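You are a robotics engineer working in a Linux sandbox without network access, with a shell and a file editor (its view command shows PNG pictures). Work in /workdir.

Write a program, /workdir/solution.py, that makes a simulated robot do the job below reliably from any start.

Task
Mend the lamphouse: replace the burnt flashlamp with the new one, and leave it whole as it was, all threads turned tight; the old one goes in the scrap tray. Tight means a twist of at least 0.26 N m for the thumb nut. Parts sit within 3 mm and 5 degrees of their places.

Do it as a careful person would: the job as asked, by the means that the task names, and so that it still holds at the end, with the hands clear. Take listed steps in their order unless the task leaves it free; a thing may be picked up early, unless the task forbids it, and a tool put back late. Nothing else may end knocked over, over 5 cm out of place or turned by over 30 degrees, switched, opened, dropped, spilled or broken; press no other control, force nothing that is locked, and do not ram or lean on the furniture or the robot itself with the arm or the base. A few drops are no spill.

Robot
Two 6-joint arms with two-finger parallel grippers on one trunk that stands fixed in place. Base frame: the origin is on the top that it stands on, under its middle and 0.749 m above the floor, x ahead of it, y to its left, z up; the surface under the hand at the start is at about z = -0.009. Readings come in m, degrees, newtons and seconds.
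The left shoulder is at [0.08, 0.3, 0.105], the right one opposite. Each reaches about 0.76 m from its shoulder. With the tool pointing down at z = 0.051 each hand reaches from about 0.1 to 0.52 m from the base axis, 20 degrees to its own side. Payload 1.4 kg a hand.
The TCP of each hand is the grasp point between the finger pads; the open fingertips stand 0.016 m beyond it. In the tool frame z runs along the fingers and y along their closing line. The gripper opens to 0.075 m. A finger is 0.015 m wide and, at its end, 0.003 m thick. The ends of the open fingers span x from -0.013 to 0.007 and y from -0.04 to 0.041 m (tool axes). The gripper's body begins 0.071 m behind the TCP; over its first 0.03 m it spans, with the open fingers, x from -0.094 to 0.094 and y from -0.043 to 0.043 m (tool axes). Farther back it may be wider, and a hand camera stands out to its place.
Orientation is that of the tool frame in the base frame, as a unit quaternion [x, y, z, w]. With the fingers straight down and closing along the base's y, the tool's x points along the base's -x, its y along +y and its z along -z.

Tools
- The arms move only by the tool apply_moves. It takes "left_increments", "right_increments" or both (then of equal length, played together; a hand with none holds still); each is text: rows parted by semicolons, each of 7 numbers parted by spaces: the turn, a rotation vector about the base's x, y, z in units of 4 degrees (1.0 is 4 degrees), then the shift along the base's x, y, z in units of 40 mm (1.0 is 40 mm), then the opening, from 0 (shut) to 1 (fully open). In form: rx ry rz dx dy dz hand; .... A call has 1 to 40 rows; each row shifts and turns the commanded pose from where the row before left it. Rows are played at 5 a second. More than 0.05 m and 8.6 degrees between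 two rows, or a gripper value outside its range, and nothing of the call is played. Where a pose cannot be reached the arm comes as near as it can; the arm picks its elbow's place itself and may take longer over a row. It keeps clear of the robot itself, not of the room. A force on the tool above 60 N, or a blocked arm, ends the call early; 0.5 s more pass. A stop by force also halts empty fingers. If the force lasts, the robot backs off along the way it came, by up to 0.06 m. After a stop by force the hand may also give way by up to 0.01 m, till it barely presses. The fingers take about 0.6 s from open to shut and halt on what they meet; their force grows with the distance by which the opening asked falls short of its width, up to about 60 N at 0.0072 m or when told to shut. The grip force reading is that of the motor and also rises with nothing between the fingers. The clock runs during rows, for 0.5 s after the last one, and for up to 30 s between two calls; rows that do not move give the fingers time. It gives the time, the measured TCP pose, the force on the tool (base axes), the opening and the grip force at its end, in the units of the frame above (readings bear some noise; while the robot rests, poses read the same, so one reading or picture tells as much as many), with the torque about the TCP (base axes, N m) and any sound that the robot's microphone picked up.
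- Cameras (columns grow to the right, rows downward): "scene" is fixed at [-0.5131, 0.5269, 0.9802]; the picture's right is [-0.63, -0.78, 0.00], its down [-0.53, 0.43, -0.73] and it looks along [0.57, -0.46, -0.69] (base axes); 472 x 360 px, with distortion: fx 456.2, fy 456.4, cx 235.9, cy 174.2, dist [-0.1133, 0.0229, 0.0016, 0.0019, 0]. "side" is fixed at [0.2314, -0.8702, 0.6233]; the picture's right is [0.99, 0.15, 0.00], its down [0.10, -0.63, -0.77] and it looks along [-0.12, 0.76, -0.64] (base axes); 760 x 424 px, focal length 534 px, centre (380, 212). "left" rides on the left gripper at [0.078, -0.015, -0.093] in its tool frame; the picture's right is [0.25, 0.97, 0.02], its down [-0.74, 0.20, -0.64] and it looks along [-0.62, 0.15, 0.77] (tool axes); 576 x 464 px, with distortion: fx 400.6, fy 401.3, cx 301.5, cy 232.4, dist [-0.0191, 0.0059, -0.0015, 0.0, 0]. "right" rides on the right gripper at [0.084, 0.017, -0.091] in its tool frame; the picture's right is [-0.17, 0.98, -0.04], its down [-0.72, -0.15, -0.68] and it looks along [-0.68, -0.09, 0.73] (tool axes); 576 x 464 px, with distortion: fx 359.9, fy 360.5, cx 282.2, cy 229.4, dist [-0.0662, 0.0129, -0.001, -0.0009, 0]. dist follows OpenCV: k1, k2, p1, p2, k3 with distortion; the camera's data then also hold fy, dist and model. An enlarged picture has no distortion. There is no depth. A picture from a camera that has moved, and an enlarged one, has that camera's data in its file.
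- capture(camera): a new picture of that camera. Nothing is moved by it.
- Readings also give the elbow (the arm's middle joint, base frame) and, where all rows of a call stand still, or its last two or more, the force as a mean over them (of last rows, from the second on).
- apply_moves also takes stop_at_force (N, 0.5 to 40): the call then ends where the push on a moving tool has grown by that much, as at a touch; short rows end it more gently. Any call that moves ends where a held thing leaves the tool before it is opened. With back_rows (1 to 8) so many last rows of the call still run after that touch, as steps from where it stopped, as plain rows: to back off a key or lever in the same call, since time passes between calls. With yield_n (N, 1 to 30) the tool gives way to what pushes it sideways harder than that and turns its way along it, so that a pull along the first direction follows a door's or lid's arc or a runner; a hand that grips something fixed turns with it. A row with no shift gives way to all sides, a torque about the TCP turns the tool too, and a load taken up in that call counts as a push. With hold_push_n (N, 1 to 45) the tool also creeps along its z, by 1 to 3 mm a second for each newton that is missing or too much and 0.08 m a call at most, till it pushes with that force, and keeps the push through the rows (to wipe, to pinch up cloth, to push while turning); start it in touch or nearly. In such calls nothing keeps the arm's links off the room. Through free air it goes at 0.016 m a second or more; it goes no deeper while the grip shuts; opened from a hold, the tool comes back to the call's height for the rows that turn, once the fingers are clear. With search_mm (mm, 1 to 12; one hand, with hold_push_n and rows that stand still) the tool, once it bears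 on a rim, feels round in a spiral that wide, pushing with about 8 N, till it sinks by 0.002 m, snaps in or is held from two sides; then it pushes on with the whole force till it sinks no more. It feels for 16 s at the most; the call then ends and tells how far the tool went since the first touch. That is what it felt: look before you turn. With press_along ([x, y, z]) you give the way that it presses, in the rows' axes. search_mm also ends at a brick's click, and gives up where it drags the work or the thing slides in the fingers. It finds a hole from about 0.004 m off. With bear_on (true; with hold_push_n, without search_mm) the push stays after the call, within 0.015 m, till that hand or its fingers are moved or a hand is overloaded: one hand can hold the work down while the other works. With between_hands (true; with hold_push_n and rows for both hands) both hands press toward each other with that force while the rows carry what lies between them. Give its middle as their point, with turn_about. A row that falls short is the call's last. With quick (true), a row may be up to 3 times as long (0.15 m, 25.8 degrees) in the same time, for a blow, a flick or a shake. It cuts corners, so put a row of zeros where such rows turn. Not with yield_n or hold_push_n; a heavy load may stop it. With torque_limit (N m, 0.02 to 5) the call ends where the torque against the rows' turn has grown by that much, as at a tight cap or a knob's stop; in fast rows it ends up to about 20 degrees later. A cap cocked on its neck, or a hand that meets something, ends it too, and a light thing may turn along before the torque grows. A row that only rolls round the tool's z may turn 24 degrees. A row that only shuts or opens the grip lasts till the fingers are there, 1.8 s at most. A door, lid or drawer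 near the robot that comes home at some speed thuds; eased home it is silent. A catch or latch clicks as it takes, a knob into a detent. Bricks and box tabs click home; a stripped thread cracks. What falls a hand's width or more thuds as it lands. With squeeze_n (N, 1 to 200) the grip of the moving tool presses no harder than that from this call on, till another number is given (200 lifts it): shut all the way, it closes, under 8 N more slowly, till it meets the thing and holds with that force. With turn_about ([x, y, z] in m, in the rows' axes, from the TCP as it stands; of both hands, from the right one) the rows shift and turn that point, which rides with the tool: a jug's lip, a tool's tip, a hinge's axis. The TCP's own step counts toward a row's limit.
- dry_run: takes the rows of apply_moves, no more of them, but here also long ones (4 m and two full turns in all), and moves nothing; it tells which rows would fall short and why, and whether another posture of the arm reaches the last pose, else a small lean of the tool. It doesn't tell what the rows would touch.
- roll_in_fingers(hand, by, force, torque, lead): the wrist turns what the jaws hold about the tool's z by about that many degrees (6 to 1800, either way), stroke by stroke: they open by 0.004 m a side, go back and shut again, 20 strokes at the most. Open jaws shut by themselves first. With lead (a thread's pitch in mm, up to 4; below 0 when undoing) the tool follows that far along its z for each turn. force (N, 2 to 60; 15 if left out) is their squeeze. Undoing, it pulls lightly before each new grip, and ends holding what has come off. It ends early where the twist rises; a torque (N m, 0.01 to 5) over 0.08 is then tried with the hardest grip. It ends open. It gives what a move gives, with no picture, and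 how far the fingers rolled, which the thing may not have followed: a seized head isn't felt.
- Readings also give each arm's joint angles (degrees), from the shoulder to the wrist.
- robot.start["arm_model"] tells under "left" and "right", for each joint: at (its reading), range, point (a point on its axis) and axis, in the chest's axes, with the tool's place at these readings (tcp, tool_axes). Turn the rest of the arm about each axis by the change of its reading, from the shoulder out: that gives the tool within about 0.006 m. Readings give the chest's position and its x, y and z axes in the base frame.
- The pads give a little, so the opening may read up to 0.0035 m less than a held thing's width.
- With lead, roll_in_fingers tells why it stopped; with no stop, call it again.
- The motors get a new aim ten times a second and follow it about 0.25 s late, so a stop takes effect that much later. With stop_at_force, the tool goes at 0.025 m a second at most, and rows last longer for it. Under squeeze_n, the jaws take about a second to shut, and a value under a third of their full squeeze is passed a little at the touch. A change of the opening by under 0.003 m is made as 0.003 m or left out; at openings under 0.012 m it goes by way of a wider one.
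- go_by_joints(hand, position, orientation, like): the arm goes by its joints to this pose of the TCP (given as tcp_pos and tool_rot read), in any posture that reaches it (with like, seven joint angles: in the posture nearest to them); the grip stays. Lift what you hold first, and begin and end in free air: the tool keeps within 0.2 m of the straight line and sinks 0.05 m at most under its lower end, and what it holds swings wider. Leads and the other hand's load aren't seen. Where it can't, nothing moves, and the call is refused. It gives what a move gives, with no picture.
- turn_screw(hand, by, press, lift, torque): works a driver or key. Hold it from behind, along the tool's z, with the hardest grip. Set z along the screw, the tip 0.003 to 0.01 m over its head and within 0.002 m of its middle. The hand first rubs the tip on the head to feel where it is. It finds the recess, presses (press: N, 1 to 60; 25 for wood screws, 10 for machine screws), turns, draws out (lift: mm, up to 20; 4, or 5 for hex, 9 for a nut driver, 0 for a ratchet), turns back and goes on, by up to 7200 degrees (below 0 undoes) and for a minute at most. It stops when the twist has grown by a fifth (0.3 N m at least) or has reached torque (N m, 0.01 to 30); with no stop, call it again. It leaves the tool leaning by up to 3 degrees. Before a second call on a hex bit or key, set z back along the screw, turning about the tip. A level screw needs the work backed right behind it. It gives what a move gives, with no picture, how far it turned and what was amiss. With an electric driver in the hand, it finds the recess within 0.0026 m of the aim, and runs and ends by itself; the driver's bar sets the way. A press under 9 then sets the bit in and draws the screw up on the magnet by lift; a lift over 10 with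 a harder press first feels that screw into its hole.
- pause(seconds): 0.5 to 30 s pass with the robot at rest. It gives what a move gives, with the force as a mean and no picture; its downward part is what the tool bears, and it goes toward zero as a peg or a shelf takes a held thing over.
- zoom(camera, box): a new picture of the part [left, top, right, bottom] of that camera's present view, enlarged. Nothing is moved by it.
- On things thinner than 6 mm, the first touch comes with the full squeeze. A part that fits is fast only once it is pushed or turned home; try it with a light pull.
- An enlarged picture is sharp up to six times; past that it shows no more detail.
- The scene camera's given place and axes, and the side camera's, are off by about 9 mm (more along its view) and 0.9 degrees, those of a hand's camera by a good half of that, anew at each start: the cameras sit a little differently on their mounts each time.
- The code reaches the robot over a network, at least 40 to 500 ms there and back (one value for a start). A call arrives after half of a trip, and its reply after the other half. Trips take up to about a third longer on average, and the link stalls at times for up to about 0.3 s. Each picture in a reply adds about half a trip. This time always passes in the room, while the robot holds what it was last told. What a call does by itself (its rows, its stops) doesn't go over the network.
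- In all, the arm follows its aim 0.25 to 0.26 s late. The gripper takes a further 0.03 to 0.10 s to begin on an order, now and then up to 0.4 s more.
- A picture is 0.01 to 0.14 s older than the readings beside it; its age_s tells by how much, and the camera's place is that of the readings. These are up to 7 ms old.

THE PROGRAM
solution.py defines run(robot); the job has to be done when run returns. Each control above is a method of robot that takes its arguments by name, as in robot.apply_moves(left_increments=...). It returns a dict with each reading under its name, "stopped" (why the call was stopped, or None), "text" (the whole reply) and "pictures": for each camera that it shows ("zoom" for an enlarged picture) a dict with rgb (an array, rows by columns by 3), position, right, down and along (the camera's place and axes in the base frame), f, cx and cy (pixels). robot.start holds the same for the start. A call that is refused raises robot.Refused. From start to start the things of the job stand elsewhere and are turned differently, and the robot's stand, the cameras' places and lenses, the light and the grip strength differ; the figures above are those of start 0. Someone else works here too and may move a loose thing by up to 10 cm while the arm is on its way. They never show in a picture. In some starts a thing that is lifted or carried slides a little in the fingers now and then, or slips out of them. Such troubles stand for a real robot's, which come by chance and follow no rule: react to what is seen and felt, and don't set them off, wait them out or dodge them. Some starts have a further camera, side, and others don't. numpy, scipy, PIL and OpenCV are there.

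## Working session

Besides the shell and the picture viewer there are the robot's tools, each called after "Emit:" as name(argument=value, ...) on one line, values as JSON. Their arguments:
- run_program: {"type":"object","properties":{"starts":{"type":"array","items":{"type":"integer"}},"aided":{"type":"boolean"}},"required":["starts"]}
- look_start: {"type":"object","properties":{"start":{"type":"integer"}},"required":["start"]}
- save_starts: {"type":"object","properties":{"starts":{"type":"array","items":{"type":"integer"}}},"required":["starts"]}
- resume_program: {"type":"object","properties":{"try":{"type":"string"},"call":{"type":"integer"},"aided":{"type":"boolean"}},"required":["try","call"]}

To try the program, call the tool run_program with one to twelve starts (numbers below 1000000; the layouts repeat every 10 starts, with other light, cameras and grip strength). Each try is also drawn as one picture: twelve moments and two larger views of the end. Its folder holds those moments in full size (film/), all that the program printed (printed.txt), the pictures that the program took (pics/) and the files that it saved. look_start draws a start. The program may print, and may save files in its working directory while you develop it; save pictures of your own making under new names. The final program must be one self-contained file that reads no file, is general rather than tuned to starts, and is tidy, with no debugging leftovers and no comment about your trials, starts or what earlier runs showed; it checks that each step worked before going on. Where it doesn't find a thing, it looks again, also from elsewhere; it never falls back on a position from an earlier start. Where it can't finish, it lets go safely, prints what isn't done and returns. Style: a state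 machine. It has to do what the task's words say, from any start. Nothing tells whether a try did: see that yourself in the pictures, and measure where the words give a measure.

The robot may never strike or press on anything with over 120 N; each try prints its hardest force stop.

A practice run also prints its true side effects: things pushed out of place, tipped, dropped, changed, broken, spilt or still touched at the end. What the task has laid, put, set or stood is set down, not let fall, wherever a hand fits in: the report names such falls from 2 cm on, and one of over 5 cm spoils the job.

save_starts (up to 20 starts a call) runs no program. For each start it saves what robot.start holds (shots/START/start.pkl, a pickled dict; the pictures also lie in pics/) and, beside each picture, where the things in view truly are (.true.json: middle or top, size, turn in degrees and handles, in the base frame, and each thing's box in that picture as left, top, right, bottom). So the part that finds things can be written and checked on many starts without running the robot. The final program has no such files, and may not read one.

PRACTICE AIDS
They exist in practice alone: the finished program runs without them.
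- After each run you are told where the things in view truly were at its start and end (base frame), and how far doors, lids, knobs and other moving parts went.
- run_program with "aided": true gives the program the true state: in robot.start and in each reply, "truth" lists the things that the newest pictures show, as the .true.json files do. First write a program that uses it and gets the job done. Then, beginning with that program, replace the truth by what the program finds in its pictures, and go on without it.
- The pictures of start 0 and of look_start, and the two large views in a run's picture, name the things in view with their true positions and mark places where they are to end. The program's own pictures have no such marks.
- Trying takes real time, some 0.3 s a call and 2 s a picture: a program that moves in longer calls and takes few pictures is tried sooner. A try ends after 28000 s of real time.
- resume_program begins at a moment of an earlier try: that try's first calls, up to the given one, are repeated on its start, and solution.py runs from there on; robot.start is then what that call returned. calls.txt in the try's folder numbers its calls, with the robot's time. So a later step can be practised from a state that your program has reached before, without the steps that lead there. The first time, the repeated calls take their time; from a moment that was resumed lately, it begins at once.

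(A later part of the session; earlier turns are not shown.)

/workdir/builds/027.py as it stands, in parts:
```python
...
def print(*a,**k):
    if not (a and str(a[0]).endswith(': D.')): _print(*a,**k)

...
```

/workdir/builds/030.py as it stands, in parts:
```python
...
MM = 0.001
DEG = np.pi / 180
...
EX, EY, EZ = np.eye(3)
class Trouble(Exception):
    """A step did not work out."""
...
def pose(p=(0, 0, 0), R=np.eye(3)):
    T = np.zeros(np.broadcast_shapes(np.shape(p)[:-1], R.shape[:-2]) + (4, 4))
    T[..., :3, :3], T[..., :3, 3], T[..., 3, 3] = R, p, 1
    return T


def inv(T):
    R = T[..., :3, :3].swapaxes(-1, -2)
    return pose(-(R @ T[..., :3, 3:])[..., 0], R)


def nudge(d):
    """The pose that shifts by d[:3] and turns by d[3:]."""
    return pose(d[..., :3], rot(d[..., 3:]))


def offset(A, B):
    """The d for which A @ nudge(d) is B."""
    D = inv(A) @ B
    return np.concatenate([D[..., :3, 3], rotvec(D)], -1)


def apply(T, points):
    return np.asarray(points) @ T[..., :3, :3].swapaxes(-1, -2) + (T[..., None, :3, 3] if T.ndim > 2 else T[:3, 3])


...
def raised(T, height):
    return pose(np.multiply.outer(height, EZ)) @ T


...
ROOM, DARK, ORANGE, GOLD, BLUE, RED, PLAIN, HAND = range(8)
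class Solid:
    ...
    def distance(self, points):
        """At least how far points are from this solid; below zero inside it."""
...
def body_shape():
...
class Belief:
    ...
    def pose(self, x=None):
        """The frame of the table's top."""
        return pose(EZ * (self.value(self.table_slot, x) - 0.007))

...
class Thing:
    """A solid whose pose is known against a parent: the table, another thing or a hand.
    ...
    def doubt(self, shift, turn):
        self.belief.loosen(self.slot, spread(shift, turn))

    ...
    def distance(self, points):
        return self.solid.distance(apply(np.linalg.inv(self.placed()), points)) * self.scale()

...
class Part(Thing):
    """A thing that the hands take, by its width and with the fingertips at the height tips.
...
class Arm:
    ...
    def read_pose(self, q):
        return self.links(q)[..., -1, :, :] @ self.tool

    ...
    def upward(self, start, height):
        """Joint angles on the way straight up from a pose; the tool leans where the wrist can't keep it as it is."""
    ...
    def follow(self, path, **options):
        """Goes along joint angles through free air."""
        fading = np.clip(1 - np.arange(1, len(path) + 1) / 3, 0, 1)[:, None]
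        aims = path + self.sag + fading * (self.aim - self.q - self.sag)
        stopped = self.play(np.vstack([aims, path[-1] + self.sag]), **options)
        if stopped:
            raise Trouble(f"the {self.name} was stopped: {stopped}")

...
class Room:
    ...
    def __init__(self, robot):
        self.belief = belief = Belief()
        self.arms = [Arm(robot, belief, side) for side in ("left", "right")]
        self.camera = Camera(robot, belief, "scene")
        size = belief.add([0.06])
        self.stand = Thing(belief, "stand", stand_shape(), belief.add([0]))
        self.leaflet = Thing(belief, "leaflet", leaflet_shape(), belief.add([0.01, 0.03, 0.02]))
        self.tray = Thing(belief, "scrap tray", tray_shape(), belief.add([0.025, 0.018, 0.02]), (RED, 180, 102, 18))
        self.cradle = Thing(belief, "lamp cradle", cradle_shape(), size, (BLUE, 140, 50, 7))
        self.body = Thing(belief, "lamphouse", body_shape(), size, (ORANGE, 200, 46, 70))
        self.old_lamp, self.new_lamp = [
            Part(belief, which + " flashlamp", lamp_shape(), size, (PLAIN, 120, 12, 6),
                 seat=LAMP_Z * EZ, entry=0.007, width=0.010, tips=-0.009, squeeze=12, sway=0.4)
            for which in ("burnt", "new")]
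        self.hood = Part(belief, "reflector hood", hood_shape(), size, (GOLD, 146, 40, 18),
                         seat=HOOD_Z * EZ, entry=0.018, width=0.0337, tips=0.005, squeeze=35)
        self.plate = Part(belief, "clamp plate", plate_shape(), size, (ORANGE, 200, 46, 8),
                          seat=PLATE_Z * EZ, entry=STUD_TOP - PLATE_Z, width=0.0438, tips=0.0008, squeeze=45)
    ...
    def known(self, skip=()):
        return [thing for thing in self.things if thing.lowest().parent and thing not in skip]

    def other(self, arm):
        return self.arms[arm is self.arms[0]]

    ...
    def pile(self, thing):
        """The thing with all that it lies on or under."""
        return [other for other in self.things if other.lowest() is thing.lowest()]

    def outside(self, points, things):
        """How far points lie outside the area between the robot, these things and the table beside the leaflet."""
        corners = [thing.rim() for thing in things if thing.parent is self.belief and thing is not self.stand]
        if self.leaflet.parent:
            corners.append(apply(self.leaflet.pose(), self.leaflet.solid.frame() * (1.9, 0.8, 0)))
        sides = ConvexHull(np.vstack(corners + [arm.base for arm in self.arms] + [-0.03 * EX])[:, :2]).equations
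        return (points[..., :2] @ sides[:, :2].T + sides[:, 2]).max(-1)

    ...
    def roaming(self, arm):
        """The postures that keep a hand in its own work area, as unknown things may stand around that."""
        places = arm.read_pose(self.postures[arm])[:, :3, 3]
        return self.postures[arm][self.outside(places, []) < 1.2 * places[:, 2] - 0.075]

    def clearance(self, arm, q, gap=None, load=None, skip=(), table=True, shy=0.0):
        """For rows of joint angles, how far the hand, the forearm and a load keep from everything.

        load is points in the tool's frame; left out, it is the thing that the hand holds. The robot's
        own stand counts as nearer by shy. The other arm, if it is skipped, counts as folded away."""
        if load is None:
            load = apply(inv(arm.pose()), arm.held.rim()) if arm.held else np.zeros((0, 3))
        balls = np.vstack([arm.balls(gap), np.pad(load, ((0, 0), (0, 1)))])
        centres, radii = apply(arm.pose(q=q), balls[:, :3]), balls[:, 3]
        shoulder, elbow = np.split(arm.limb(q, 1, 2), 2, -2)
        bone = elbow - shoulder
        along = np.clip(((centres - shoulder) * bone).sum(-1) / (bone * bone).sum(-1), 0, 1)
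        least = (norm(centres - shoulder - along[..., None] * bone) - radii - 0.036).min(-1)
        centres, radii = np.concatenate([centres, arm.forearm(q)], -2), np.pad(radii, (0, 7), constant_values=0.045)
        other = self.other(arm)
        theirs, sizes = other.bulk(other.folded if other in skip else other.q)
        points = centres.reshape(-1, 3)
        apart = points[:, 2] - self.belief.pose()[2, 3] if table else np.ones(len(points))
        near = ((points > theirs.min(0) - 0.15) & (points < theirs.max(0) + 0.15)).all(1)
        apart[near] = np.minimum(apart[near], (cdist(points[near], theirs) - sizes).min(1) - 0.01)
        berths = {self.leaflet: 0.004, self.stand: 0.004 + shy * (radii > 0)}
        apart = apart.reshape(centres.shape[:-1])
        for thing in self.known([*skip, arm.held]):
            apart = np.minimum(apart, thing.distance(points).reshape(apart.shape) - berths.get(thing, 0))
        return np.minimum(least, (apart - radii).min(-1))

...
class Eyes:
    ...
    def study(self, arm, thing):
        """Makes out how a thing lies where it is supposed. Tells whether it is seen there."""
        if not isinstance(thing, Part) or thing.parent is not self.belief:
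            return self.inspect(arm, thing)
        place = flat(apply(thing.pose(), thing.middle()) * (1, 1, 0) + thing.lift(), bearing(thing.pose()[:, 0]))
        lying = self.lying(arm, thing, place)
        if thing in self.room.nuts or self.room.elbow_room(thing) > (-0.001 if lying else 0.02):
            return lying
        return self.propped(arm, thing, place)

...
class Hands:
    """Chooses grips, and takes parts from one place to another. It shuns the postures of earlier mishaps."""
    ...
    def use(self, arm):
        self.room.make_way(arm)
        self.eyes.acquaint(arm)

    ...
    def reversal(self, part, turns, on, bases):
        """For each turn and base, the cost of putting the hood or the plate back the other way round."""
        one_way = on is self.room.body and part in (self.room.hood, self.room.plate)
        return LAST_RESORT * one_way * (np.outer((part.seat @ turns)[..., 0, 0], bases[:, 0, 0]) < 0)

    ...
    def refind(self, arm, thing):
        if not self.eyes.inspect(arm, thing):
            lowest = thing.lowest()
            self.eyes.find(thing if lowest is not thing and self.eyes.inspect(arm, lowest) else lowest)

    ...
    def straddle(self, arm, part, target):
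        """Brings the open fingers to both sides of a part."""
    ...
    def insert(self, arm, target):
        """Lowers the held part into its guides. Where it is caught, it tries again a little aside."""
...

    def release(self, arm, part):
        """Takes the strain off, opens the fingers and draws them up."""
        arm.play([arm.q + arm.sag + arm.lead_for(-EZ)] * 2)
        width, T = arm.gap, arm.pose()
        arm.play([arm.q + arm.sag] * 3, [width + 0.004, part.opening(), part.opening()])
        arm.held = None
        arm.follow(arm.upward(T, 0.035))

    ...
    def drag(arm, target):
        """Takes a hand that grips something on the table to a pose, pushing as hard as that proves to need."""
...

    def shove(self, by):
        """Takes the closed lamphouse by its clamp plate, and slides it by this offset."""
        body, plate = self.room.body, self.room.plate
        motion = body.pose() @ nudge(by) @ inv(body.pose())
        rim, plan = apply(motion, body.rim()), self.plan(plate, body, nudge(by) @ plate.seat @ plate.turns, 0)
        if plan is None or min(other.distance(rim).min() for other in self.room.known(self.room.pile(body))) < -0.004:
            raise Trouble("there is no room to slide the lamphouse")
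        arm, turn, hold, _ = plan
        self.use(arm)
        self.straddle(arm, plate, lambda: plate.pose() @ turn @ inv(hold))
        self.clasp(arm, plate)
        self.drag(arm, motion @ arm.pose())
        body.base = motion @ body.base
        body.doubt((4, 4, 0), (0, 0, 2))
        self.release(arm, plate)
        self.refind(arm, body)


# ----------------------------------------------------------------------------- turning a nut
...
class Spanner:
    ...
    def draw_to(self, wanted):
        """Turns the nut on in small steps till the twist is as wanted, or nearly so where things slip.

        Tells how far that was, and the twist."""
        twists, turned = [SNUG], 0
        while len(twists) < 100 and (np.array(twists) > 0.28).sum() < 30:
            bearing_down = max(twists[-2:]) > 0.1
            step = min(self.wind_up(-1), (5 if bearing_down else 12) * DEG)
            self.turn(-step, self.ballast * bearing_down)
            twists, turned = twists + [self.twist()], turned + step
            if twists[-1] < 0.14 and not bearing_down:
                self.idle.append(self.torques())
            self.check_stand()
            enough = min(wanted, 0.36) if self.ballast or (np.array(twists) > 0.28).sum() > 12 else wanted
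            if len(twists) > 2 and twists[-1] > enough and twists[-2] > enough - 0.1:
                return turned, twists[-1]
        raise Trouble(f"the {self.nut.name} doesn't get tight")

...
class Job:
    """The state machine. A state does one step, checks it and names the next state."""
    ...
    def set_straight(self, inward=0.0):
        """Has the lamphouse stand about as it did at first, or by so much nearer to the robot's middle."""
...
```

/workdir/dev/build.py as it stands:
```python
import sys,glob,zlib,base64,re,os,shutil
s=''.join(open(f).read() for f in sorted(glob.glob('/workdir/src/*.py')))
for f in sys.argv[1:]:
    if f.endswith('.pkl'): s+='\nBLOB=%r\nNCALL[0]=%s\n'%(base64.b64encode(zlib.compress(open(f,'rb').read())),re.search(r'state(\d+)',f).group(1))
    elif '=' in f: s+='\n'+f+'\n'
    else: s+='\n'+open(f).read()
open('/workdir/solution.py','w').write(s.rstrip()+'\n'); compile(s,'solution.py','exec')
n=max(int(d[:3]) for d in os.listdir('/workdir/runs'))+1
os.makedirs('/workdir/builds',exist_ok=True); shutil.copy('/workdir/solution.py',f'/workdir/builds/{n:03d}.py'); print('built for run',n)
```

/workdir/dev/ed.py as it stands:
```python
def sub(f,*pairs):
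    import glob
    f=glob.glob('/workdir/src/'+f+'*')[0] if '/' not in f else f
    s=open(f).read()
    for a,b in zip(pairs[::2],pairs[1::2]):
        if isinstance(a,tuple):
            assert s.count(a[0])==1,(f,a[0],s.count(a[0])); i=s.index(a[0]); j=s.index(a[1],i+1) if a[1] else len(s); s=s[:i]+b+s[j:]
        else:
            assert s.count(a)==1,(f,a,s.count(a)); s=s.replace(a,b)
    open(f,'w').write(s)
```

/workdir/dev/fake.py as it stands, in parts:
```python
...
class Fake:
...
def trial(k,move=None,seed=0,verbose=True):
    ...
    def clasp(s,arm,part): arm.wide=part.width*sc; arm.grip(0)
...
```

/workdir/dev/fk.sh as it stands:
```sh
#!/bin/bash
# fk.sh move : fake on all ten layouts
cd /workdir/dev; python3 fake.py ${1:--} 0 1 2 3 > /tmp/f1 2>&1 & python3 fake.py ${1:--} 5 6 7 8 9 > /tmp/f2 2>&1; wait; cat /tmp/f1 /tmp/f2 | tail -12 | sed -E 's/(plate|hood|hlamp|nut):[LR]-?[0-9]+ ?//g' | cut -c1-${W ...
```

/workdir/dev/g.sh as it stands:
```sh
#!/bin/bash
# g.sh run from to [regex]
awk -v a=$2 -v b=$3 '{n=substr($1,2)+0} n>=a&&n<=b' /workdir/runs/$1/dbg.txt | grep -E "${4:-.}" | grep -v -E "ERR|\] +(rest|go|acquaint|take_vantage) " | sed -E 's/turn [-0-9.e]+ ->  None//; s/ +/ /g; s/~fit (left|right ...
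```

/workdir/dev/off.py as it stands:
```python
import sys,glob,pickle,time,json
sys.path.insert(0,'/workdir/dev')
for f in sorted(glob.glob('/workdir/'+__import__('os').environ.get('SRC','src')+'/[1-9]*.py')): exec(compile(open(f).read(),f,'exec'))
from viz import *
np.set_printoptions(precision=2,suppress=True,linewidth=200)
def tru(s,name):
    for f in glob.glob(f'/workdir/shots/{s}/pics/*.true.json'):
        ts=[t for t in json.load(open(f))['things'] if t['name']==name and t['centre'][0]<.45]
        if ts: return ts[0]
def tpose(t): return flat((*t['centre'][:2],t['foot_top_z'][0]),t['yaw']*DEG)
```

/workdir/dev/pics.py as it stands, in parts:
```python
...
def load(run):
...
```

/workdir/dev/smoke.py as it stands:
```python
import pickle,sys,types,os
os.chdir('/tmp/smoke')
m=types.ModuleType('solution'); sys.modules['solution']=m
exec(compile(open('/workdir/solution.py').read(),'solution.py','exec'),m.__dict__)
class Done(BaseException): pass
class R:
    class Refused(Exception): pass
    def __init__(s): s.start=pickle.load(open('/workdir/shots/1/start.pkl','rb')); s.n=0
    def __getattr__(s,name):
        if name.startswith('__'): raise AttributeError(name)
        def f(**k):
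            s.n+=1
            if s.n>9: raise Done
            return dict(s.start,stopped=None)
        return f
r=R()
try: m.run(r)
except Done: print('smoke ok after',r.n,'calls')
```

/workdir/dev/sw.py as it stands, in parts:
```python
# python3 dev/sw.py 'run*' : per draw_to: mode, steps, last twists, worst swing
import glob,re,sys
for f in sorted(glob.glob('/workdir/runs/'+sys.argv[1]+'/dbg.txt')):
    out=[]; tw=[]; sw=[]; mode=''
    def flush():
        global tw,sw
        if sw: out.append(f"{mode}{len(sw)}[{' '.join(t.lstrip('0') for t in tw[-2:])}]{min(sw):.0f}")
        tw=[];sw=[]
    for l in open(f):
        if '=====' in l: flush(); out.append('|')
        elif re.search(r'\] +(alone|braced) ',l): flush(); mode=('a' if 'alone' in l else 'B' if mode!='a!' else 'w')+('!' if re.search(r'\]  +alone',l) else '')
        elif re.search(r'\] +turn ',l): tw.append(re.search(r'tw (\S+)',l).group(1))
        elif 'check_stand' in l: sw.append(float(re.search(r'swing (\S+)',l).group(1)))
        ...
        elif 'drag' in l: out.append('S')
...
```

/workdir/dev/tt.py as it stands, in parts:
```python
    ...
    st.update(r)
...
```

```bash
cd /workdir && grep -l -i "crack" runs/*/dbg.txt runs/*/printed.txt; cat > /tmp/e.py <<'E'
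exec(open('/workdir/dev/ed.py').read())
sub('80',("    def shove(self",None),'''    def shove(self, by):
        """Takes the lamphouse by the block under its hood, and slides it by this offset."""
        body = self.room.body
        motion = body.pose() @ nudge(by) @ inv(body.pose())
        rim, plan = apply(raised(motion, 0.006), body.rim()), self.plan(body, body, nudge(by) @ body.turns, 0)
        if plan is None or min(other.distance(rim).min() for other in self.room.known(self.room.pile(body))) < -0.003:
            raise Trouble("there is no room to slide the lamphouse")
        arm, turn, hold, _ = plan
        self.use(arm)
        self.straddle(arm, body, lambda: body.pose() @ turn @ inv(hold))
        self.clasp(arm, body)
        self.drag(arm, motion @ arm.pose())
        body.base = motion @ body.base
        body.doubt((4, 4, 0), (0, 0, 2))
        self.release(arm, body, 0.075)
        self.refind(arm, body)

''',
"def release(self, arm, part):","def release(self, arm, part, height=0.035):",
"arm.follow(arm.upward(T, 0.035))","arm.follow(arm.upward(T, height))",
'''the cost of putting the hood or the plate back the other way round."""
        one_way = on is self.room.body and part in (self.room.hood, self.room.plate)''',
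'''the cost of leaving the lamphouse, its hood or its plate the other way round."""
        one_way = on is self.room.body and part in (on, self.room.hood, self.room.plate)''')
sub('60','''Thing(belief, "lamphouse", body_shape(), size, (ORANGE, 200, 46, 70))''','''Part(belief, "lamphouse", body_shape(), size, (ORANGE, 200, 46, 70),
                         seat=0 * EZ, entry=0.06, width=0.052, tips=0.026, squeeze=200)''',
('''        """The postures that keep a hand''','''    def clearance'''),'''        """The postures that keep a hand in its own work area, as unknown things may stand around that."""
        places = arm.read_pose(self.postures[arm])[:, :3, 3]
        in_front = not self.leaflet.parent or apply(inv(self.leaflet.pose()), places)[:, 1] < 0.05
        return self.postures[arm][in_front & (self.outside(places, []) < 1.2 * places[:, 2] - 0.075)]

''')
sub('70',"if not isinstance(thing, Part) or thing.parent is not self.belief:","if thing is self.room.body or not isinstance(thing, Part) or thing.parent is not self.belief:")
sub('85',"if len(twists) > 2 and twists[-1] > enough and twists[-2] > enough - 0.1:","confirmed = len(twists) > 2 and twists[-2] > enough - 0.1\n            if twists[-1] > (enough if confirmed else wanted + 0.15):")
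E
python3 /tmp/e.py; grep -n "Part\b" src/*.py; grep -n "asked = " src/*.py
cat > dev/sh.py <<'E'
def _away(job,room):
    for by in ((0,0,-14),(0,0,14),(25,0,-8),(25,0,8),(-25,0,-8),(30,0,0)):
        try: return job.hands.shove(np.array([by[0]*MM,by[1]*MM,0,0,0,by[2]*DEG]))
        except Trouble as e:
            if 'no room to slide' not in str(e): raise
def _both(job,room):
    if job.home[1,3]>.2: room.slippery=room.needs_both=True
_S=Job.STATES
Job.STATES=[_S[0],*_S[13:16],('both',_both),_S[16],('back',lambda j,r:j.set_straight()),('away',_away),('back',lambda j,r:j.set_straight()),_S[16],('back',lambda j,r:j.set_straight()),_S[18]]
E
python3 dev/build.py dev/hooks.py dev/sh.py && python3 dev/smoke.py; cd dev; cat > /tmp/a.py <<'E'
import sys; sys.path.insert(0,'/workdir/dev')
import fake,off
exec(open('/workdir/dev/sh.py').read(),off.__dict__)
st=off.Hands.drag
def d(arm,t): print('  drag',arm.side,round(off.np.arccos(-t[2,2])/off.DEG),end=''); st(arm,t)
off.Hands.drag=staticmethod(d)
for k in sys.argv[1:]: fake.trial(int(k))
E
python3 /tmp/a.py 0 1 2 3 > /tmp/f1 2>&1 & python3 /tmp/a.py 5 6 7 8 9 >/tmp/f2 2>&1; wait; cat /tmp/f1 /tmp/f2
```

```text
src/40_belief.py:173:class Part(Thing):
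src/60_room.py:18:        self.body = Part(belief, "lamphouse", body_shape(), size, (ORANGE, 200, 46, 70),
src/60_room.py:21:            Part(belief, which + " flashlamp", lamp_shape(), size, (PLAIN, 120, 12, 6),
src/60_room.py:24:        self.hood = Part(belief, "reflector hood", hood_shape(), size, (GOLD, 146, 40, 18),
src/60_room.py:26:        self.plate = Part(belief, "clamp plate", plate_shape(), size, (ORANGE, 200, 46, 8),
src/60_room.py:29:            Part(belief, which + " thumb nut", nut_shape(), size, (DARK, 26, 26, 12), seat=(x, 0, NUT_Z + THREAD),
src/70_eyes.py:179:        if thing is self.room.body or not isinstance(thing, Part) or thing.parent is not self.belief:
src/50_arm.py:39:        self.aim, self.asked = self.q, self.gap
src/50_arm.py:182:            self.aim, self.asked = aims[some][-1], gaps[some][-1]
src/80_hands.py:159:        arm.asked = part.opening() + 0.012
src/80_hands.py:162:        arm.asked = part.opening()
built for run 31
sim 0.0 calls 9 real 0 cpu 1
smoke ok after 10 calls
  drag right 0  drag right 00 None 0 ok sim 245s cpu 6s clear 23 rows 326 
  drag left 0  drag left 0  drag left 0  drag left 0  drag left 0  drag left 01 None 0 ok sim 539s cpu 20s clear 13 rows 896 braceL60/32mm braceR45/29mm braceL60/32mm braceR45/29mm
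  drag right 0  drag right 02 None 0 ok sim 247s cpu 7s clear 16 rows 327 
  drag left 0  drag left 03 None 0 ok sim 324s cpu 14s clear 16 rows 674 
  drag left 8  drag left 85 None 0 ok sim 315s cpu 10s clear 22 rows 629 
  drag left 0  drag left 06 None 0 ok sim 319s cpu 13s clear 19 rows 652 
  drag left 24  drag right 07 None 0 ok sim 337s cpu 13s clear 1 rows 727 route right c=1 rows=24 0.6s route right c=4 rows=28 0.4s
  drag right 0  drag right 08 None 0 ok sim 312s cpu 10s clear 24 rows 618 
  drag left 0  drag left 09 None 0 ok sim 254s cpu 5s clear 22 rows 371 
```

Emit:
run_program(starts=[79,90,94,91,81,87,92], aided=true)

```text
start 79: the program ran to its end; ended at 778 s after 532 calls; force stops 0; side effects: none; picture: runs/031_start79/film.png
truly, at the start (base frame, m): lamphouse body middle [0.236, 0.177, 0.037], turned -107.0 degrees; new flashlamp middle [0.23, 0.421, 0.015], turned 56.0 degrees; reflector hood middle [0.236, 0.177, 0.045], turned -107.0 degrees; clamp plate middle [0.236, 0.177, 0.07], turned -107.0 degrees; thumb nut middle [0.262, 0.264, 0.078], turned 35.0 degrees; thumb nut middle [0.209, 0.09, 0.078], turned 35.0 degrees; scrap top [0.168, -0.105, -0.002], turned -105.0 degrees; lamp cradle middle [0.23, 0.421, 0.005], turned -124.0 degrees; leaflet middle [0.395, 0.125, 0.127], turned -105.0 degrees; scrap tray middle [0.168, -0.105, 0.007], turned -105.0 degrees; white tray middle [0.627, -0.511, 0.008], turned 103.0 degrees; leaflet middle [0.601, 0.127, 0.127], turned 75.0 degrees; grating case middle [0.732, -0.283, 0.008], turned 138.0 degrees; white flat box left front ear middle [0.696, -0.094, -0.005], turned to -0.0 degrees (shut 90.0, open 0.0); yellow coax plug middle [0.027, -0.455, 0.001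], turned -105.0 degrees; white flat box inner wall middle [0.78, -0.175, -0.005], turned to 0.0 degrees (shut 90.0, open 0.0)
truly, at the end (base frame, m): lamphouse body middle [0.233, 0.175, 0.037], turned -110.0 degrees; new flashlamp middle [0.23, 0.421, 0.015], turned 56.0 degrees; reflector hood middle [0.233, 0.175, 0.045], turned -110.0 degrees; clamp plate middle [0.233, 0.175, 0.07], turned -110.0 degrees; thumb nut middle [0.265, 0.26, 0.077], turned -152.0 degrees; thumb nut middle [0.202, 0.09, 0.077], turned -156.0 degrees; scrap top [0.168, -0.105, -0.002], turned -105.0 degrees; lamp cradle middle [0.23, 0.421, 0.005], turned -124.0 degrees; yellow coax plug middle [0.027, -0.455, 0.001], turned -105.0 degrees; yellow coax plug middle [0.014, -0.505, 0.001], turned -105.0 degrees; yellow coax lead middle [-0.08, -0.453, -0.003]; scrap tray middle [0.168, -0.105, 0.007], turned -105.0 degrees; leaflet middle [0.395, 0.125, 0.127], turned -105.0 degrees
truly, parts that move: white flat box left front ear turns from 90 (shut) to 0 (open) degrees: -0 at the start, -0 to -0 on the way, -0 at the end; white flat box inner wall turns from 90 (shut) to 0 (open) degrees: 0 at the start, 0 to 0 on the way, 0 at the end; white flat box wall top turns from 90 (shut) to 0 (open) degrees: -0 at the start, -0 to -0 on the way, -0 at the end
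While trying to tighten the first thumb nut: the lamphouse doesn't stay put as the first thumb nut is turned.
The lamphouse is mended. The thumb nuts took 0.62 and 0.67 N m.
sim 777.7 calls 532 real 1187 cpu 63

start 90: the program ran to its end; ended at 479 s after 458 calls; force stops 0; side effects: none; picture: runs/031_start90/film.png
truly, at the start (base frame, m): lamphouse body middle [0.197, -0.145, 0.033], turned -71.0 degrees; new flashlamp middle [0.114, 0.125, 0.012], turned 58.0 degrees; reflector hood middle [0.197, -0.145, 0.04], turned -71.0 degrees; clamp plate middle [0.197, -0.145, 0.064], turned -71.0 degrees; thumb nut middle [0.169, -0.062, 0.073], turned 103.0 degrees; thumb nut middle [0.226, -0.227, 0.072], turned -31.0 degrees; scrap top [0.269, -0.371, -0.005], turned -78.0 degrees; scrap tray middle [0.269, -0.371, 0.005], turned -78.0 degrees; leaflet middle [0.379, -0.069, 0.124], turned -81.0 degrees; leaflet middle [0.567, 0.015, 0.124], turned 99.0 degrees; lamp cradle middle [0.114, 0.125, 0.001], turned -122.0 degrees; white flat box left lid wing middle [0.705, 0.168, -0.007], turned to 0.0 degrees (shut 90.0, open 0.0); cage parts tray middle [0.528, 0.611, 0.008], turned -81.0 degrees; white flat box lid flap middle [0.782, 0.275, -0.007], turned to 0.0 degrees (shut 90.0, open 0.0); white flat box lid middle [0.796, 0.179, -0.007], turned to 0.0 degrees (shut 90.0, open 0.0)
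truly, at the end (base frame, m): lamphouse body middle [0.193, -0.144, 0.033], turned -77.0 degrees; new flashlamp middle [0.114, 0.125, 0.012], turned 58.0 degrees; reflector hood middle [0.194, -0.144, 0.04], turned -77.0 degrees; clamp plate middle [0.194, -0.144, 0.064], turned -77.0 degrees; thumb nut middle [0.173, -0.059, 0.071], turned -123.0 degrees; thumb nut middle [0.213, -0.229, 0.071], turned -134.0 degrees; scrap top [0.269, -0.371, -0.005], turned -78.0 degrees; scrap tray middle [0.269, -0.371, 0.005], turned -78.0 degrees; yellow coax plug middle [0.273, -0.747, -0.002], turned -81.0 degrees; yellow coax lead middle [0.174, -0.788, -0.006]; lamp cradle middle [0.114, 0.125, 0.001], turned -122.0 degrees; yellow coax plug middle [0.281, -0.798, -0.002], turned -81.0 degrees; cage plate middle [0.216, 0.837, -0.003], turned -87.0 degrees; cage parts tray middle [0.528, 0.611, 0.008], turned -81.0 degrees
truly, parts that move: white flat box left lid wing turns from 90 (shut) to 0 (open) degrees: 0 at the start, 0 to 0 on the way, 0 at the end; white flat box lid flap turns from 90 (shut) to 0 (open) degrees: 0 at the start, 0 to 0 on the way, 0 at the end; white flat box lid turns from 90 (shut) to 0 (open) degrees: 0 at the start, 0 to 0 on the way, 0 at the end
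The lamphouse is mended. The thumb nuts took 0.70 and 0.68 N m.
sim 478.9 calls 458 real 768 cpu 50

start 94: the program ran to its end; ended at 821 s after 539 calls; force stops 0; side effects: none; picture: runs/031_start94/film.png
truly, at the start (base frame, m): 
truly, at the end (base frame, m): lamphouse body middle [0.217, 0.107, 0.035], turned -97.0 degrees; new flashlamp middle [0.277, 0.337, 0.015], turned 78.0 degrees; reflector hood middle [0.218, 0.107, 0.042], turned -97.0 degrees; clamp plate middle [0.218, 0.107, 0.064], turned -97.0 degrees; thumb nut middle [0.228, 0.188, 0.07], turned -152.0 degrees; thumb nut middle [0.207, 0.027, 0.07], turned -158.0 degrees; scrap top [0.189, -0.206, 0.0], turned -94.0 degrees; yellow coax plug middle [0.076, -0.575, 0.003], turned -100.0 degrees; lamp cradle middle [0.277, 0.338, 0.006], turned -102.0 degrees; yellow coax plug middle [0.067, -0.626, 0.003], turned -100.0 degrees; yellow coax lead middle [-0.03, -0.583, -0.001]; scrap tray middle [0.189, -0.206, 0.009], turned -94.0 degrees
While trying to tighten the first thumb nut: the lamphouse doesn't stay put as the first thumb nut is turned.
The lamphouse is mended. The thumb nuts took 0.68 and 0.73 N m.
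sim 820.4 calls 539 real 1186 cpu 65

start 91: the program ran to its end; ended at 1015 s after 628 calls; force stops 0; side effects: none; picture: runs/031_start91/film.png
truly, at the start (base frame, m): lamphouse body middle [0.182, 0.236, 0.028], turned -112.0 degrees; new flashlamp middle [0.244, 0.429, 0.009], turned 28.0 degrees; clamp plate middle [0.182, 0.236, 0.056], turned -112.0 degrees; thumb nut middle [0.211, 0.309, 0.063], turned -112.0 degrees; thumb nut middle [0.152, 0.163, 0.064], turned 12.0 degrees; scrap top [0.163, -0.085, -0.006], turned -101.0 degrees; leaflet middle [0.378, 0.164, 0.123], turned -102.0 degrees; lamp cradle middle [0.244, 0.428, 0.0], turned -152.0 degrees; leaflet middle [0.584, 0.177, 0.123], turned 78.0 degrees; white tray middle [0.669, -0.435, 0.004], turned 78.0 degrees; scrap tray middle [0.163, -0.085, 0.004], turned -101.0 degrees; grating case middle [0.742, -0.183, 0.004], turned 161.0 degrees; white flat box left front ear middle [0.69, -0.039, -0.008], turned to -0.0 degrees (shut 90.0, open 0.0); white flat box inner wall middle [0.778, -0.117, -0.008], turned to 0.0 degrees (shut 90.0, open 0.0)
truly, at the end (base frame, m): lamphouse body middle [0.185, 0.237, 0.028], turned -111.0 degrees; new flashlamp middle [0.244, 0.429, 0.009], turned 28.0 degrees; reflector hood middle [0.185, 0.237, 0.035], turned -111.0 degrees; clamp plate middle [0.185, 0.237, 0.056], turned -111.0 degrees; thumb nut middle [0.213, 0.31, 0.063], turned -162.0 degrees; thumb nut middle [0.156, 0.163, 0.063], turned -162.0 degrees; scrap top [0.163, -0.085, -0.006], turned -101.0 degrees; lamp cradle middle [0.244, 0.428, 0.0], turned -152.0 degrees; yellow coax plug middle [0.04, -0.433, -0.002], turned -102.0 degrees; yellow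 coax plug middle [0.029, -0.483, -0.002], turned -102.0 degrees; yellow coax lead middle [-0.067, -0.437, -0.007]; leaflet middle [0.378, 0.164, 0.123], turned -102.0 degrees; scrap tray middle [0.163, -0.085, 0.004], turned -101.0 degrees
truly, parts that move: white flat box left front ear turns from 90 (shut) to 0 (open) degrees: -0 at the start, -0 to -0 on the way, -0 at the end; white flat box inner wall turns from 90 (shut) to 0 (open) degrees: 0 at the start, 0 to 0 on the way, 0 at the end
The lamphouse is mended. The thumb nuts took 0.54 and 0.56 N m.
sim 1014.7 calls 628 real 1519 cpu 56

start 81: the program ran to its end; ended at 1633 s after 1567 calls; force stops 0; side effects: none; picture: runs/031_start81/film.png
truly, at the start (base frame, m): lamphouse body middle [0.182, 0.236, 0.028], turned -112.0 degrees; new flashlamp middle [0.244, 0.429, 0.009], turned 28.0 degrees; reflector hood middle [0.182, 0.236, 0.035], turned -112.0 degrees; clamp plate middle [0.182, 0.236, 0.056], turned -112.0 degrees; thumb nut middle [0.211, 0.309, 0.063], turned -112.0 degrees; thumb nut middle [0.152, 0.163, 0.064], turned 12.0 degrees; scrap top [0.163, -0.085, -0.006], turned -101.0 degrees; leaflet middle [0.378, 0.164, 0.123], turned -102.0 degrees; lamp cradle middle [0.244, 0.428, 0.0], turned -152.0 degrees; leaflet middle [0.584, 0.177, 0.123], turned 78.0 degrees; white tray middle [0.669, -0.435, 0.004], turned 78.0 degrees; scrap tray middle [0.163, -0.085, 0.004], turned -101.0 degrees; grating case middle [0.742, -0.183, 0.004], turned 161.0 degrees; white flat box left front ear middle [0.69, -0.039, -0.008], turned to -0.0 degrees (shut 90.0, open 0.0); white flat box inner wall middle [0.778, -0.117, -0.008], turned to 0.0 degrees (shut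 90.0, open 0.0)
truly, at the end (base frame, m): lamphouse body middle [0.179, 0.225, 0.028], turned -111.0 degrees; new flashlamp middle [0.244, 0.429, 0.009], turned 28.0 degrees; reflector hood middle [0.179, 0.225, 0.035], turned -111.0 degrees; clamp plate middle [0.179, 0.225, 0.056], turned -111.0 degrees; thumb nut middle [0.207, 0.299, 0.063], turned -174.0 degrees; thumb nut middle [0.151, 0.151, 0.063], turned -170.0 degrees; scrap top [0.163, -0.085, -0.006], turned -101.0 degrees; lamp cradle middle [0.244, 0.428, 0.0], turned -152.0 degrees; yellow coax plug middle [0.029, -0.483, -0.002], turned -102.0 degrees; yellow coax lead middle [-0.067, -0.437, -0.007]; leaflet middle [0.378, 0.164, 0.123], turned -102.0 degrees; scrap tray middle [0.163, -0.085, 0.004], turned -101.0 degrees
truly, parts that move: white flat box left front ear turns from 90 (shut) to 0 (open) degrees: -0 at the start, -0 to -0 on the way, -0 at the end; white flat box inner wall turns from 90 (shut) to 0 (open) degrees: 0 at the start, 0 to 0 on the way, 0 at the end
While trying to try both thumb nuts again: the lamphouse doesn't slide to its place.
While trying to try both thumb nuts again: the lamphouse doesn't slide to its place.
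While trying to try both thumb nuts again: the lamphouse doesn't slide to its place.
While trying to try both thumb nuts again: the lamphouse doesn't slide to its place.
While trying to try both thumb nuts again: the lamphouse doesn't slide to its place.
While trying to try both thumb nuts again: the lamphouse doesn't slide to its place.
While trying to try both thumb nuts again: the second thumb nut doesn't get tight.
The lamphouse is mended. The thumb nuts took 0.66 and 0.58 N m.
sim 1633.3 calls 1567 real 3019 cpu 122

start 87: the program ran to its end; ended at 450 s after 398 calls; force stops 0; side effects: none; picture: runs/031_start87/film.png
truly, at the start (base frame, m): lamphouse body middle [0.135, 0.062, 0.032], turned -102.0 degrees; new flashlamp middle [0.196, 0.397, 0.011], turned 110.0 degrees; reflector hood middle [0.135, 0.062, 0.04], turned -102.0 degrees; clamp plate middle [0.135, 0.062, 0.064], turned -102.0 degrees; thumb nut middle [0.154, 0.147, 0.071], turned -102.0 degrees; thumb nut middle [0.116, -0.024, 0.072], turned 102.0 degrees; scrap top [0.207, -0.234, -0.005], turned -93.0 degrees; lamp cradle middle [0.196, 0.396, 0.001], turned -70.0 degrees; scrap tray middle [0.207, -0.234, 0.005], turned -93.0 degrees; leaflet middle [0.373, 0.061, 0.123], turned -91.0 degrees; leaflet middle [0.573, 0.112, 0.123], turned 89.0 degrees; yellow coax plug middle [0.155, -0.59, -0.002], turned -91.0 degrees; white flat box left front ear middle [0.718, -0.079, -0.008], turned to -0.0 degrees (shut 90.0, open 0.0); white tray middle [0.773, -0.471, 0.007], turned 89.0 degrees; grating case middle [0.814, -0.25, 0.005], turned 125.0 degrees; yellow coax plug middle [0.154, -0.642, -0.002], turned -91.0 degrees
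truly, at the end (base frame, m): lamphouse body middle [0.14, 0.062, 0.032], turned -97.0 degrees; new flashlamp middle [0.196, 0.397, 0.011], turned 110.0 degrees; reflector hood middle [0.14, 0.062, 0.04], turned -97.0 degrees; clamp plate middle [0.14, 0.062, 0.063], turned -97.0 degrees; thumb nut middle [0.151, 0.148, 0.071], turned -139.0 degrees; thumb nut middle [0.13, -0.025, 0.071], turned -139.0 degrees; lamp cradle middle [0.196, 0.396, 0.001], turned -70.0 degrees; yellow coax plug middle [0.155, -0.59, -0.002], turned -91.0 degrees; yellow coax plug middle [0.154, -0.642, -0.002], turned -91.0 degrees; yellow coax lead middle [0.051, -0.614, -0.007]; scrap tray middle [0.207, -0.234, 0.005], turned -93.0 degrees
truly, parts that move: white flat box left front ear turns from 90 (shut) to 0 (open) degrees: -0 at the start, -0 to -0 on the way, -0 at the end
The lamphouse is mended. The thumb nuts took 0.65 and 0.60 N m.
sim 449.8 calls 398 real 610 cpu 50

start 92: the program ran to its end; ended at 983 s after 756 calls; force stops 0; side effects: none; picture: runs/031_start92/film.png
truly, at the start (base frame, m): lamphouse body middle [0.153, 0.0, 0.036], turned -82.0 degrees; new flashlamp middle [0.186, 0.252, 0.015], turned 129.0 degrees; reflector hood middle [0.153, 0.0, 0.044], turned -82.0 degrees; clamp plate middle [0.153, 0.0, 0.068], turned -82.0 degrees; thumb nut middle [0.14, 0.089, 0.078], turned -164.0 degrees; thumb nut middle [0.166, -0.088, 0.077], turned 45.0 degrees; scrap top [0.239, -0.321, -0.002], turned -78.0 degrees; lamp cradle middle [0.187, 0.252, 0.004], turned -51.0 degrees; scrap tray middle [0.239, -0.321, 0.007], turned -78.0 degrees; leaflet middle [0.353, -0.034, 0.127], turned -81.0 degrees; leaflet middle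 [0.541, 0.052, 0.127], turned 99.0 degrees; cage parts tray middle [0.443, 0.607, 0.012], turned -112.0 degrees; white flat box left lid wing middle [0.677, 0.206, -0.005], turned to 0.0 degrees (shut 90.0, open 0.0); yellow coax lead middle [0.154, -0.754, -0.003]
truly, at the end (base frame, m): lamphouse body middle [0.154, 0.002, 0.036], turned -85.0 degrees; new flashlamp middle [0.186, 0.252, 0.015], turned 129.0 degrees; reflector hood middle [0.154, 0.002, 0.044], turned -85.0 degrees; clamp plate middle [0.154, 0.002, 0.068], turned -85.0 degrees; thumb nut middle [0.147, 0.091, 0.076], turned -85.0 degrees; thumb nut middle [0.161, -0.087, 0.076], turned -150.0 degrees; scrap top [0.239, -0.321, -0.002], turned -78.0 degrees; scrap tray middle [0.239, -0.321, 0.007], turned -78.0 degrees; lamp cradle middle [0.187, 0.252, 0.004], turned -51.0 degrees; yellow coax plug middle [0.252, -0.712, 0.001], turned -81.0 degrees; yellow coax lead middle [0.154, -0.754, -0.003]; yellow coax plug middle [0.26, -0.763, 0.001], turned -81.0 degrees; cage parts tray middle [0.443, 0.607, 0.012], turned -112.0 degrees; cage plate middle [0.089, 0.856, 0.0], turned -77.0 degrees; cage plate middle [0.183, 0.871, 0.0], turned -87.0 degrees
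truly, parts that move: white flat box left lid wing turns from 90 (shut) to 0 (open) degrees: 0 at the start, 0 to 0 on the way, 0 at the end
While trying to draw the second thumb nut snug: the lamphouse doesn't stay put as the second thumb nut is turned.
The lamphouse is mended. The thumb nuts took 0.49 and 0.63 N m.
sim 982.7 calls 756 real 2009 cpu 70
```

```bash
cd /workdir && python3 dev/sw.py '031*'; grep -E "drag|clasp . lamphouse|set_straight" runs/031_start81/dbg.txt | sed -E 's/ +/ /g; s/ [0-9]+s\]/]/' | cut -c1-120 | head -8;  python3 dev/tt.py 031_start81 "lamphouse body" 250 3000 | awk '{printf "%s:%s%s%s ", $1,$2,$3,$5}' | tr -d '()'; echo; grep -h -E "drag" runs/031_start{91,87,90}/dbg.txt | sed -E 's/ +/ /g; s/ [0-9]+s\]/]/' | cut -c1-120; n=$(grep -m1 "get tight" runs/031_start81/dbg.txt | sed -E 's/\[([0-9]+).*/\1/'); bash dev/g.sh 031_start81 $((n-150)) $n "angle|braced|alone" | sed -E 's/.*angle ([0-9]+) h \S+ tw (\S+) .*gap (\S+).*/\1:\2/' | tr '\n' ' '
```

```text
79 | a16[.10 .21]-1 | a18[.31 .19]-2 T! | B2[.42 .54]-0 | B2[.48 .51]-0 | S B3[.47 .60]-0 B2[.47 .53]-2 | T! S | S | B4[.51 .67]-0 B3[.49 .62]-2 | |
81 | a44[.29 .27]-0 | a8[.36 .44]-0 | a6[.42 .51]-0 | S S S T! | S S S T! | S S S T! | B8[.51 .55]-0 w7[.47 .59]-0 B2[.56 .55]-0 | S | S S S T! | S S S T! | S S S T! | B2[.36 .58]-0 B99[.20 .06]-0 T! | B4[.47 .58]-0 B4[.51 .66]-0 | |
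87 | a50[.08 .19]-0 | a9[.41 .49]-0 | a5[.41 .45]-0 | a2[.32 .44]0 a4[.46 .52]0 | T! S | a2[.44 .60]-0 a2[.54 .65]-0 | |
90 | a41[.18 .19]-0 | a52[.39 .48]-0 | a7[.44 .69]-0 | a2[.45 .53]-0 a6[-0.05 .66]-0 a2[.41 .61]-0 | S | a3[.56 .68]-0 a2[.53 .70]-0 | |
91 | a44[.17 .21]-0 | a9[.39 .42]-0 | a5[.42 .44]-0 | S B2[.40 .56]-0 B2[.42 .54]-1 | S | S | S | S B2[.45 .56]-0 B2[.44 .54]-2 | S |
92 | a52[-0.01 .16]-2 T! | B2[.23 .26]-0 | B59[.31 .62]0 | B7[.54 .67]-3 | B3[.32 .67]-0 B2[.43 .50]-0 | S | S | B3[.35 .63]-1 B2[.37 .49]-3 | |
94 | a26[.17 .19]-0 | a24[.39 .41]-2 T! | B2[.42 .60]-0 | B3[.42 .51]-2 | B2[.51 .67]-0 B2[.41 .64]-1 | S | S | B2[.47 .73]-0 B2[.45 .68]-0 | |
[261] clasp L lamphouse -> gap 47.9 of 47.7
[277] drag L -> off [ 26. -10.5 0.3 1. 7.6 -0.4] lead [ 1.3 -0.2 -3.2 -9.5 -13.3 -0.6]
[295] clasp L lamphouse -> gap 47.9 of 47.8
[310] drag L -> off [25.5 -9.5 -0.7 0.9 7.5 -0.5] lead [ 1.7 -0.1 -2.8 -9.2 -13.4 -2.3]
[331] clasp L lamphouse -> gap 47.9 of 47.8
[345] drag L -> off [24.3 -8.7 -0.2 1. 6.8 -0.1] lead [ 1.7 -0.1 -2.9 -9.8 -12.4 0.6]
[369] clasp L lamphouse -> gap 47.9 of 47.8
[383] drag L -> off [23.7 -9.4 -0.7 1.2 6.7 -0.6] lead [ 1.9 -0.3 -2.8 -10.9 -11.4 -3. ]
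250:182,236,-112.0, 273:181,234,-112.0, 276:181,233,-111.0, 278:180,233,-111.0, 301:181,232,-111.0, 302:181,232,-111.0, 310:181,231,-111.0, 312:180,231,-111.0, 342:180,231,-111.0, 343:180,230,-111.0, 346:180,230,-111.0, 347:180,230,-111.0, 379:180,229,-111.0, 380:181,229,-111.0, 385:180,229,-111.0, 414:180,229,-111.0, 415:180,229,-111.0, 447:180,228,-111.0, 451:180,227,-111.0, 454:180,228,-111.0, 484:181,227,-111.0, 488:180,227,-111.0, 511:180,227,-111.0, 514:180,227,-111.0, 551:180,226,-111.0, 553:180,227,-111.0, 760:180,226,-111.0, 764:180,226,-111.0, 770:181,226,-111.0, 798:181,226,-111.0, 806:180,226,-111.0, 830:180,226,-111.0, 837:181,225,-111.0, 867:180,225,-111.0, 874:180,225,-111.0, 1003:181,224,-111.0, 1004:180,224,-111.0, 1036:181,224,-111.0, 1263:180,225,-111.0, 1350:179,225,-111.0, 
[252] drag L -> off [-0.5 0.7 0.1 -0.5 -0.3 0. ] lead [ 0.7 0.2 -1.3 -6.1 -5.9 0.3]
[393] drag L -> off [ 0.1 -0.2 0.5 0.3 0.2 0.1] lead [-0.8 -0.3 0.4 2.5 6.9 -0.5]
[425] drag L -> off [-1.1 -0.1 -0. -0.1 -0.1 0.5] lead [-0.1 0.2 -0. 0.3 1.2 -3.3]
[456] drag L -> off [-0.6 -1.1 -0.1 -0.2 -0.1 -0.8] lead [-0.7 0.3 -0.2 -0.7 1.6 1.9]
[490] drag L -> off [-1.4 1. -0.2 -0.3 -0.5 -0. ] lead [ 0.7 -0. -1. -5.4 -5.4 0.4]
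[617] drag L -> off [ 1.3 -0.2 0. 0.3 0.2 -0.1] lead [-0.2 -0.2 0.4 1.9 5.7 -0.4]
[344] drag R -> off [-0.5 1. -0.3 0.1 -0.2 7.2] lead [ 0.8 0. 0.1 0.4 1.8 -12.2]
[404] drag R -> off [ 0.1 -0.6 -0.1 -0.5 0.4 -6.7] lead [-1.4 0.2 0.1 1.1 -1.6 11.5]
118:0.20 113:0.08 108:-0.06 118:0.21 113:0.09 108:-0.06 118:0.19 113:0.09 108:-0.06 118:0.23 113:0.08 108:-0.07 118:0.22 113:0.12 108:-0.08 125:0.36 120:0.28 115:0.15 110:0.06 105:-0.05 118:0.21 113:0.10 108:-0.03 118:0.28 113:0.14 108:-0.03 125:0.34 120:0.29 115:0.19 110:0.06 105:-0.04 118:0.23 113:0.14 108:0.01 125:0.37 120:0.35 115:0.21 110:0.13 105:-0.05 125:0.37 120:0.32 115:0.20 110:0.06 
```

```bash
cd /workdir && n=$(grep -m1 "get tight" runs/031_start81/dbg.txt | sed -E 's/\[([0-9]+).*/\1/'); W=170 bash dev/g.sh 031_start81 $((n-28)) $((n-8)) "angle|braced|alone|!|clasp"; python3 - <<E
import pickle
L=pickle.load(open('runs/031_start81/log.pkl','rb'))
for n in range($n-24,$n-10):
    if 'right_joint angles' in L[n][2]: print(n,L[n][2]['right_joint angles'])
E
```

```text
[1441] clasp R second_thumb_nut -> gap 23.8 of 25.1
[1442] angle 125 h -0.00 tw 0.37 (0.35 0.55) gap 23.8 off [-1. -0.1 1. -0.1 -0. ] F [1 0 0]
[1444] angle 120 h -0.00 tw 0.35 (0.37 0.48) gap 23.8 off [-1.2 0.5 0.8 0.1 -0.2] F [ 0 -1 0]
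[1446] angle 115 h -0.00 tw 0.21 (0.18 0.40) gap 23.4 off [-2.3 0.6 1.1 0.2 -0.2] F [1 0 0]
[1448] angle 110 h -0.00 tw 0.13 (0.15 0.25) gap 23.1 off [-2.2 0.6 1.1 0.2 -0.4] F [ 0 -2 0]
[1450] angle 105 h -0.00 tw -0.05 (-0.05 0.10) gap 22.4 off [-2.3 0.1 0.9 0.4 -0.4] F [ 0 0 -1]
[1457] clasp R second_thumb_nut -> gap 23.4 of 25.1
1441 [84.5, 39.2, 0.0, 61.6, 74.8, 87.9, -115.1]
1442 [84.7, 39.4, 0.0, 61.3, 74.8, 87.7, -113.2]
1444 [85.0, 40.3, 0.0, 59.7, 75.3, 87.6, -107.4]
1446 [85.2, 41.5, 0.0, 57.6, 76.2, 87.6, -101.8]
1448 [85.2, 42.7, 0.0, 55.5, 76.9, 87.4, -96.0]
1450 [85.2, 44.1, 0.0, 53.2, 77.7, 87.4, -90.1]
1452 [85.2, 43.9, 0.0, 54.2, 77.0, 87.3, -89.9]
1453 [85.1, 39.3, 0.0, 62.2, 74.1, 87.9, -114.4]
```

```bash
cd /workdir && rm -rf src_v4 && cp -r src src_v4 && python3 dev/build.py && cp solution.py builds/final_v4.py && python3 dev/build.py dev/hooks.py && python3 dev/smoke.py
bash dev/fk.sh
```

```text
built for run 32
built for run 32
sim 0.0 calls 9 real 0 cpu 1
smoke ok after 10 calls
0 None 0 ok sim 819s cpu 25s clear 9 rows 916 strokeR250 strokeR190 
1 None 1 ok sim 816s cpu 25s clear 10 rows 939 strokeL255 strokeL260 
2 None 2 ok sim 913s cpu 35s clear -3 rows 1156 strokeR250 strokeR210 route right c=11 rows=35 2.7s route left c=-3 rows=20 0.7s route right c=14 rows=37 2.9s 
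3 None 3 ok sim 893s cpu 33s clear 9 rows 1196 strokeR190 strokeL260 route left c=22 rows=32 2.3s 
5 None 5 ok sim 887s cpu 34s clear 9 rows 1262 strokeR240 strokeL250 route left c=27 rows=37 2.2s route right c=9 rows=36 3.4s route right c=15 rows=26 3.3s 
6 None 6 ok sim 870s cpu 30s clear 8 rows 1137 strokeR235 strokeL250 
7 None 7 ok sim 903s cpu 26s clear 5 rows 1198 strokeR170 strokeL255 
8 None 8 ok sim 900s cpu 29s clear 9 rows 1273 strokeR245 strokeL245 
9 None 9 ok sim 860s cpu 19s clear 10 rows 925 strokeL215 strokeL250 
```

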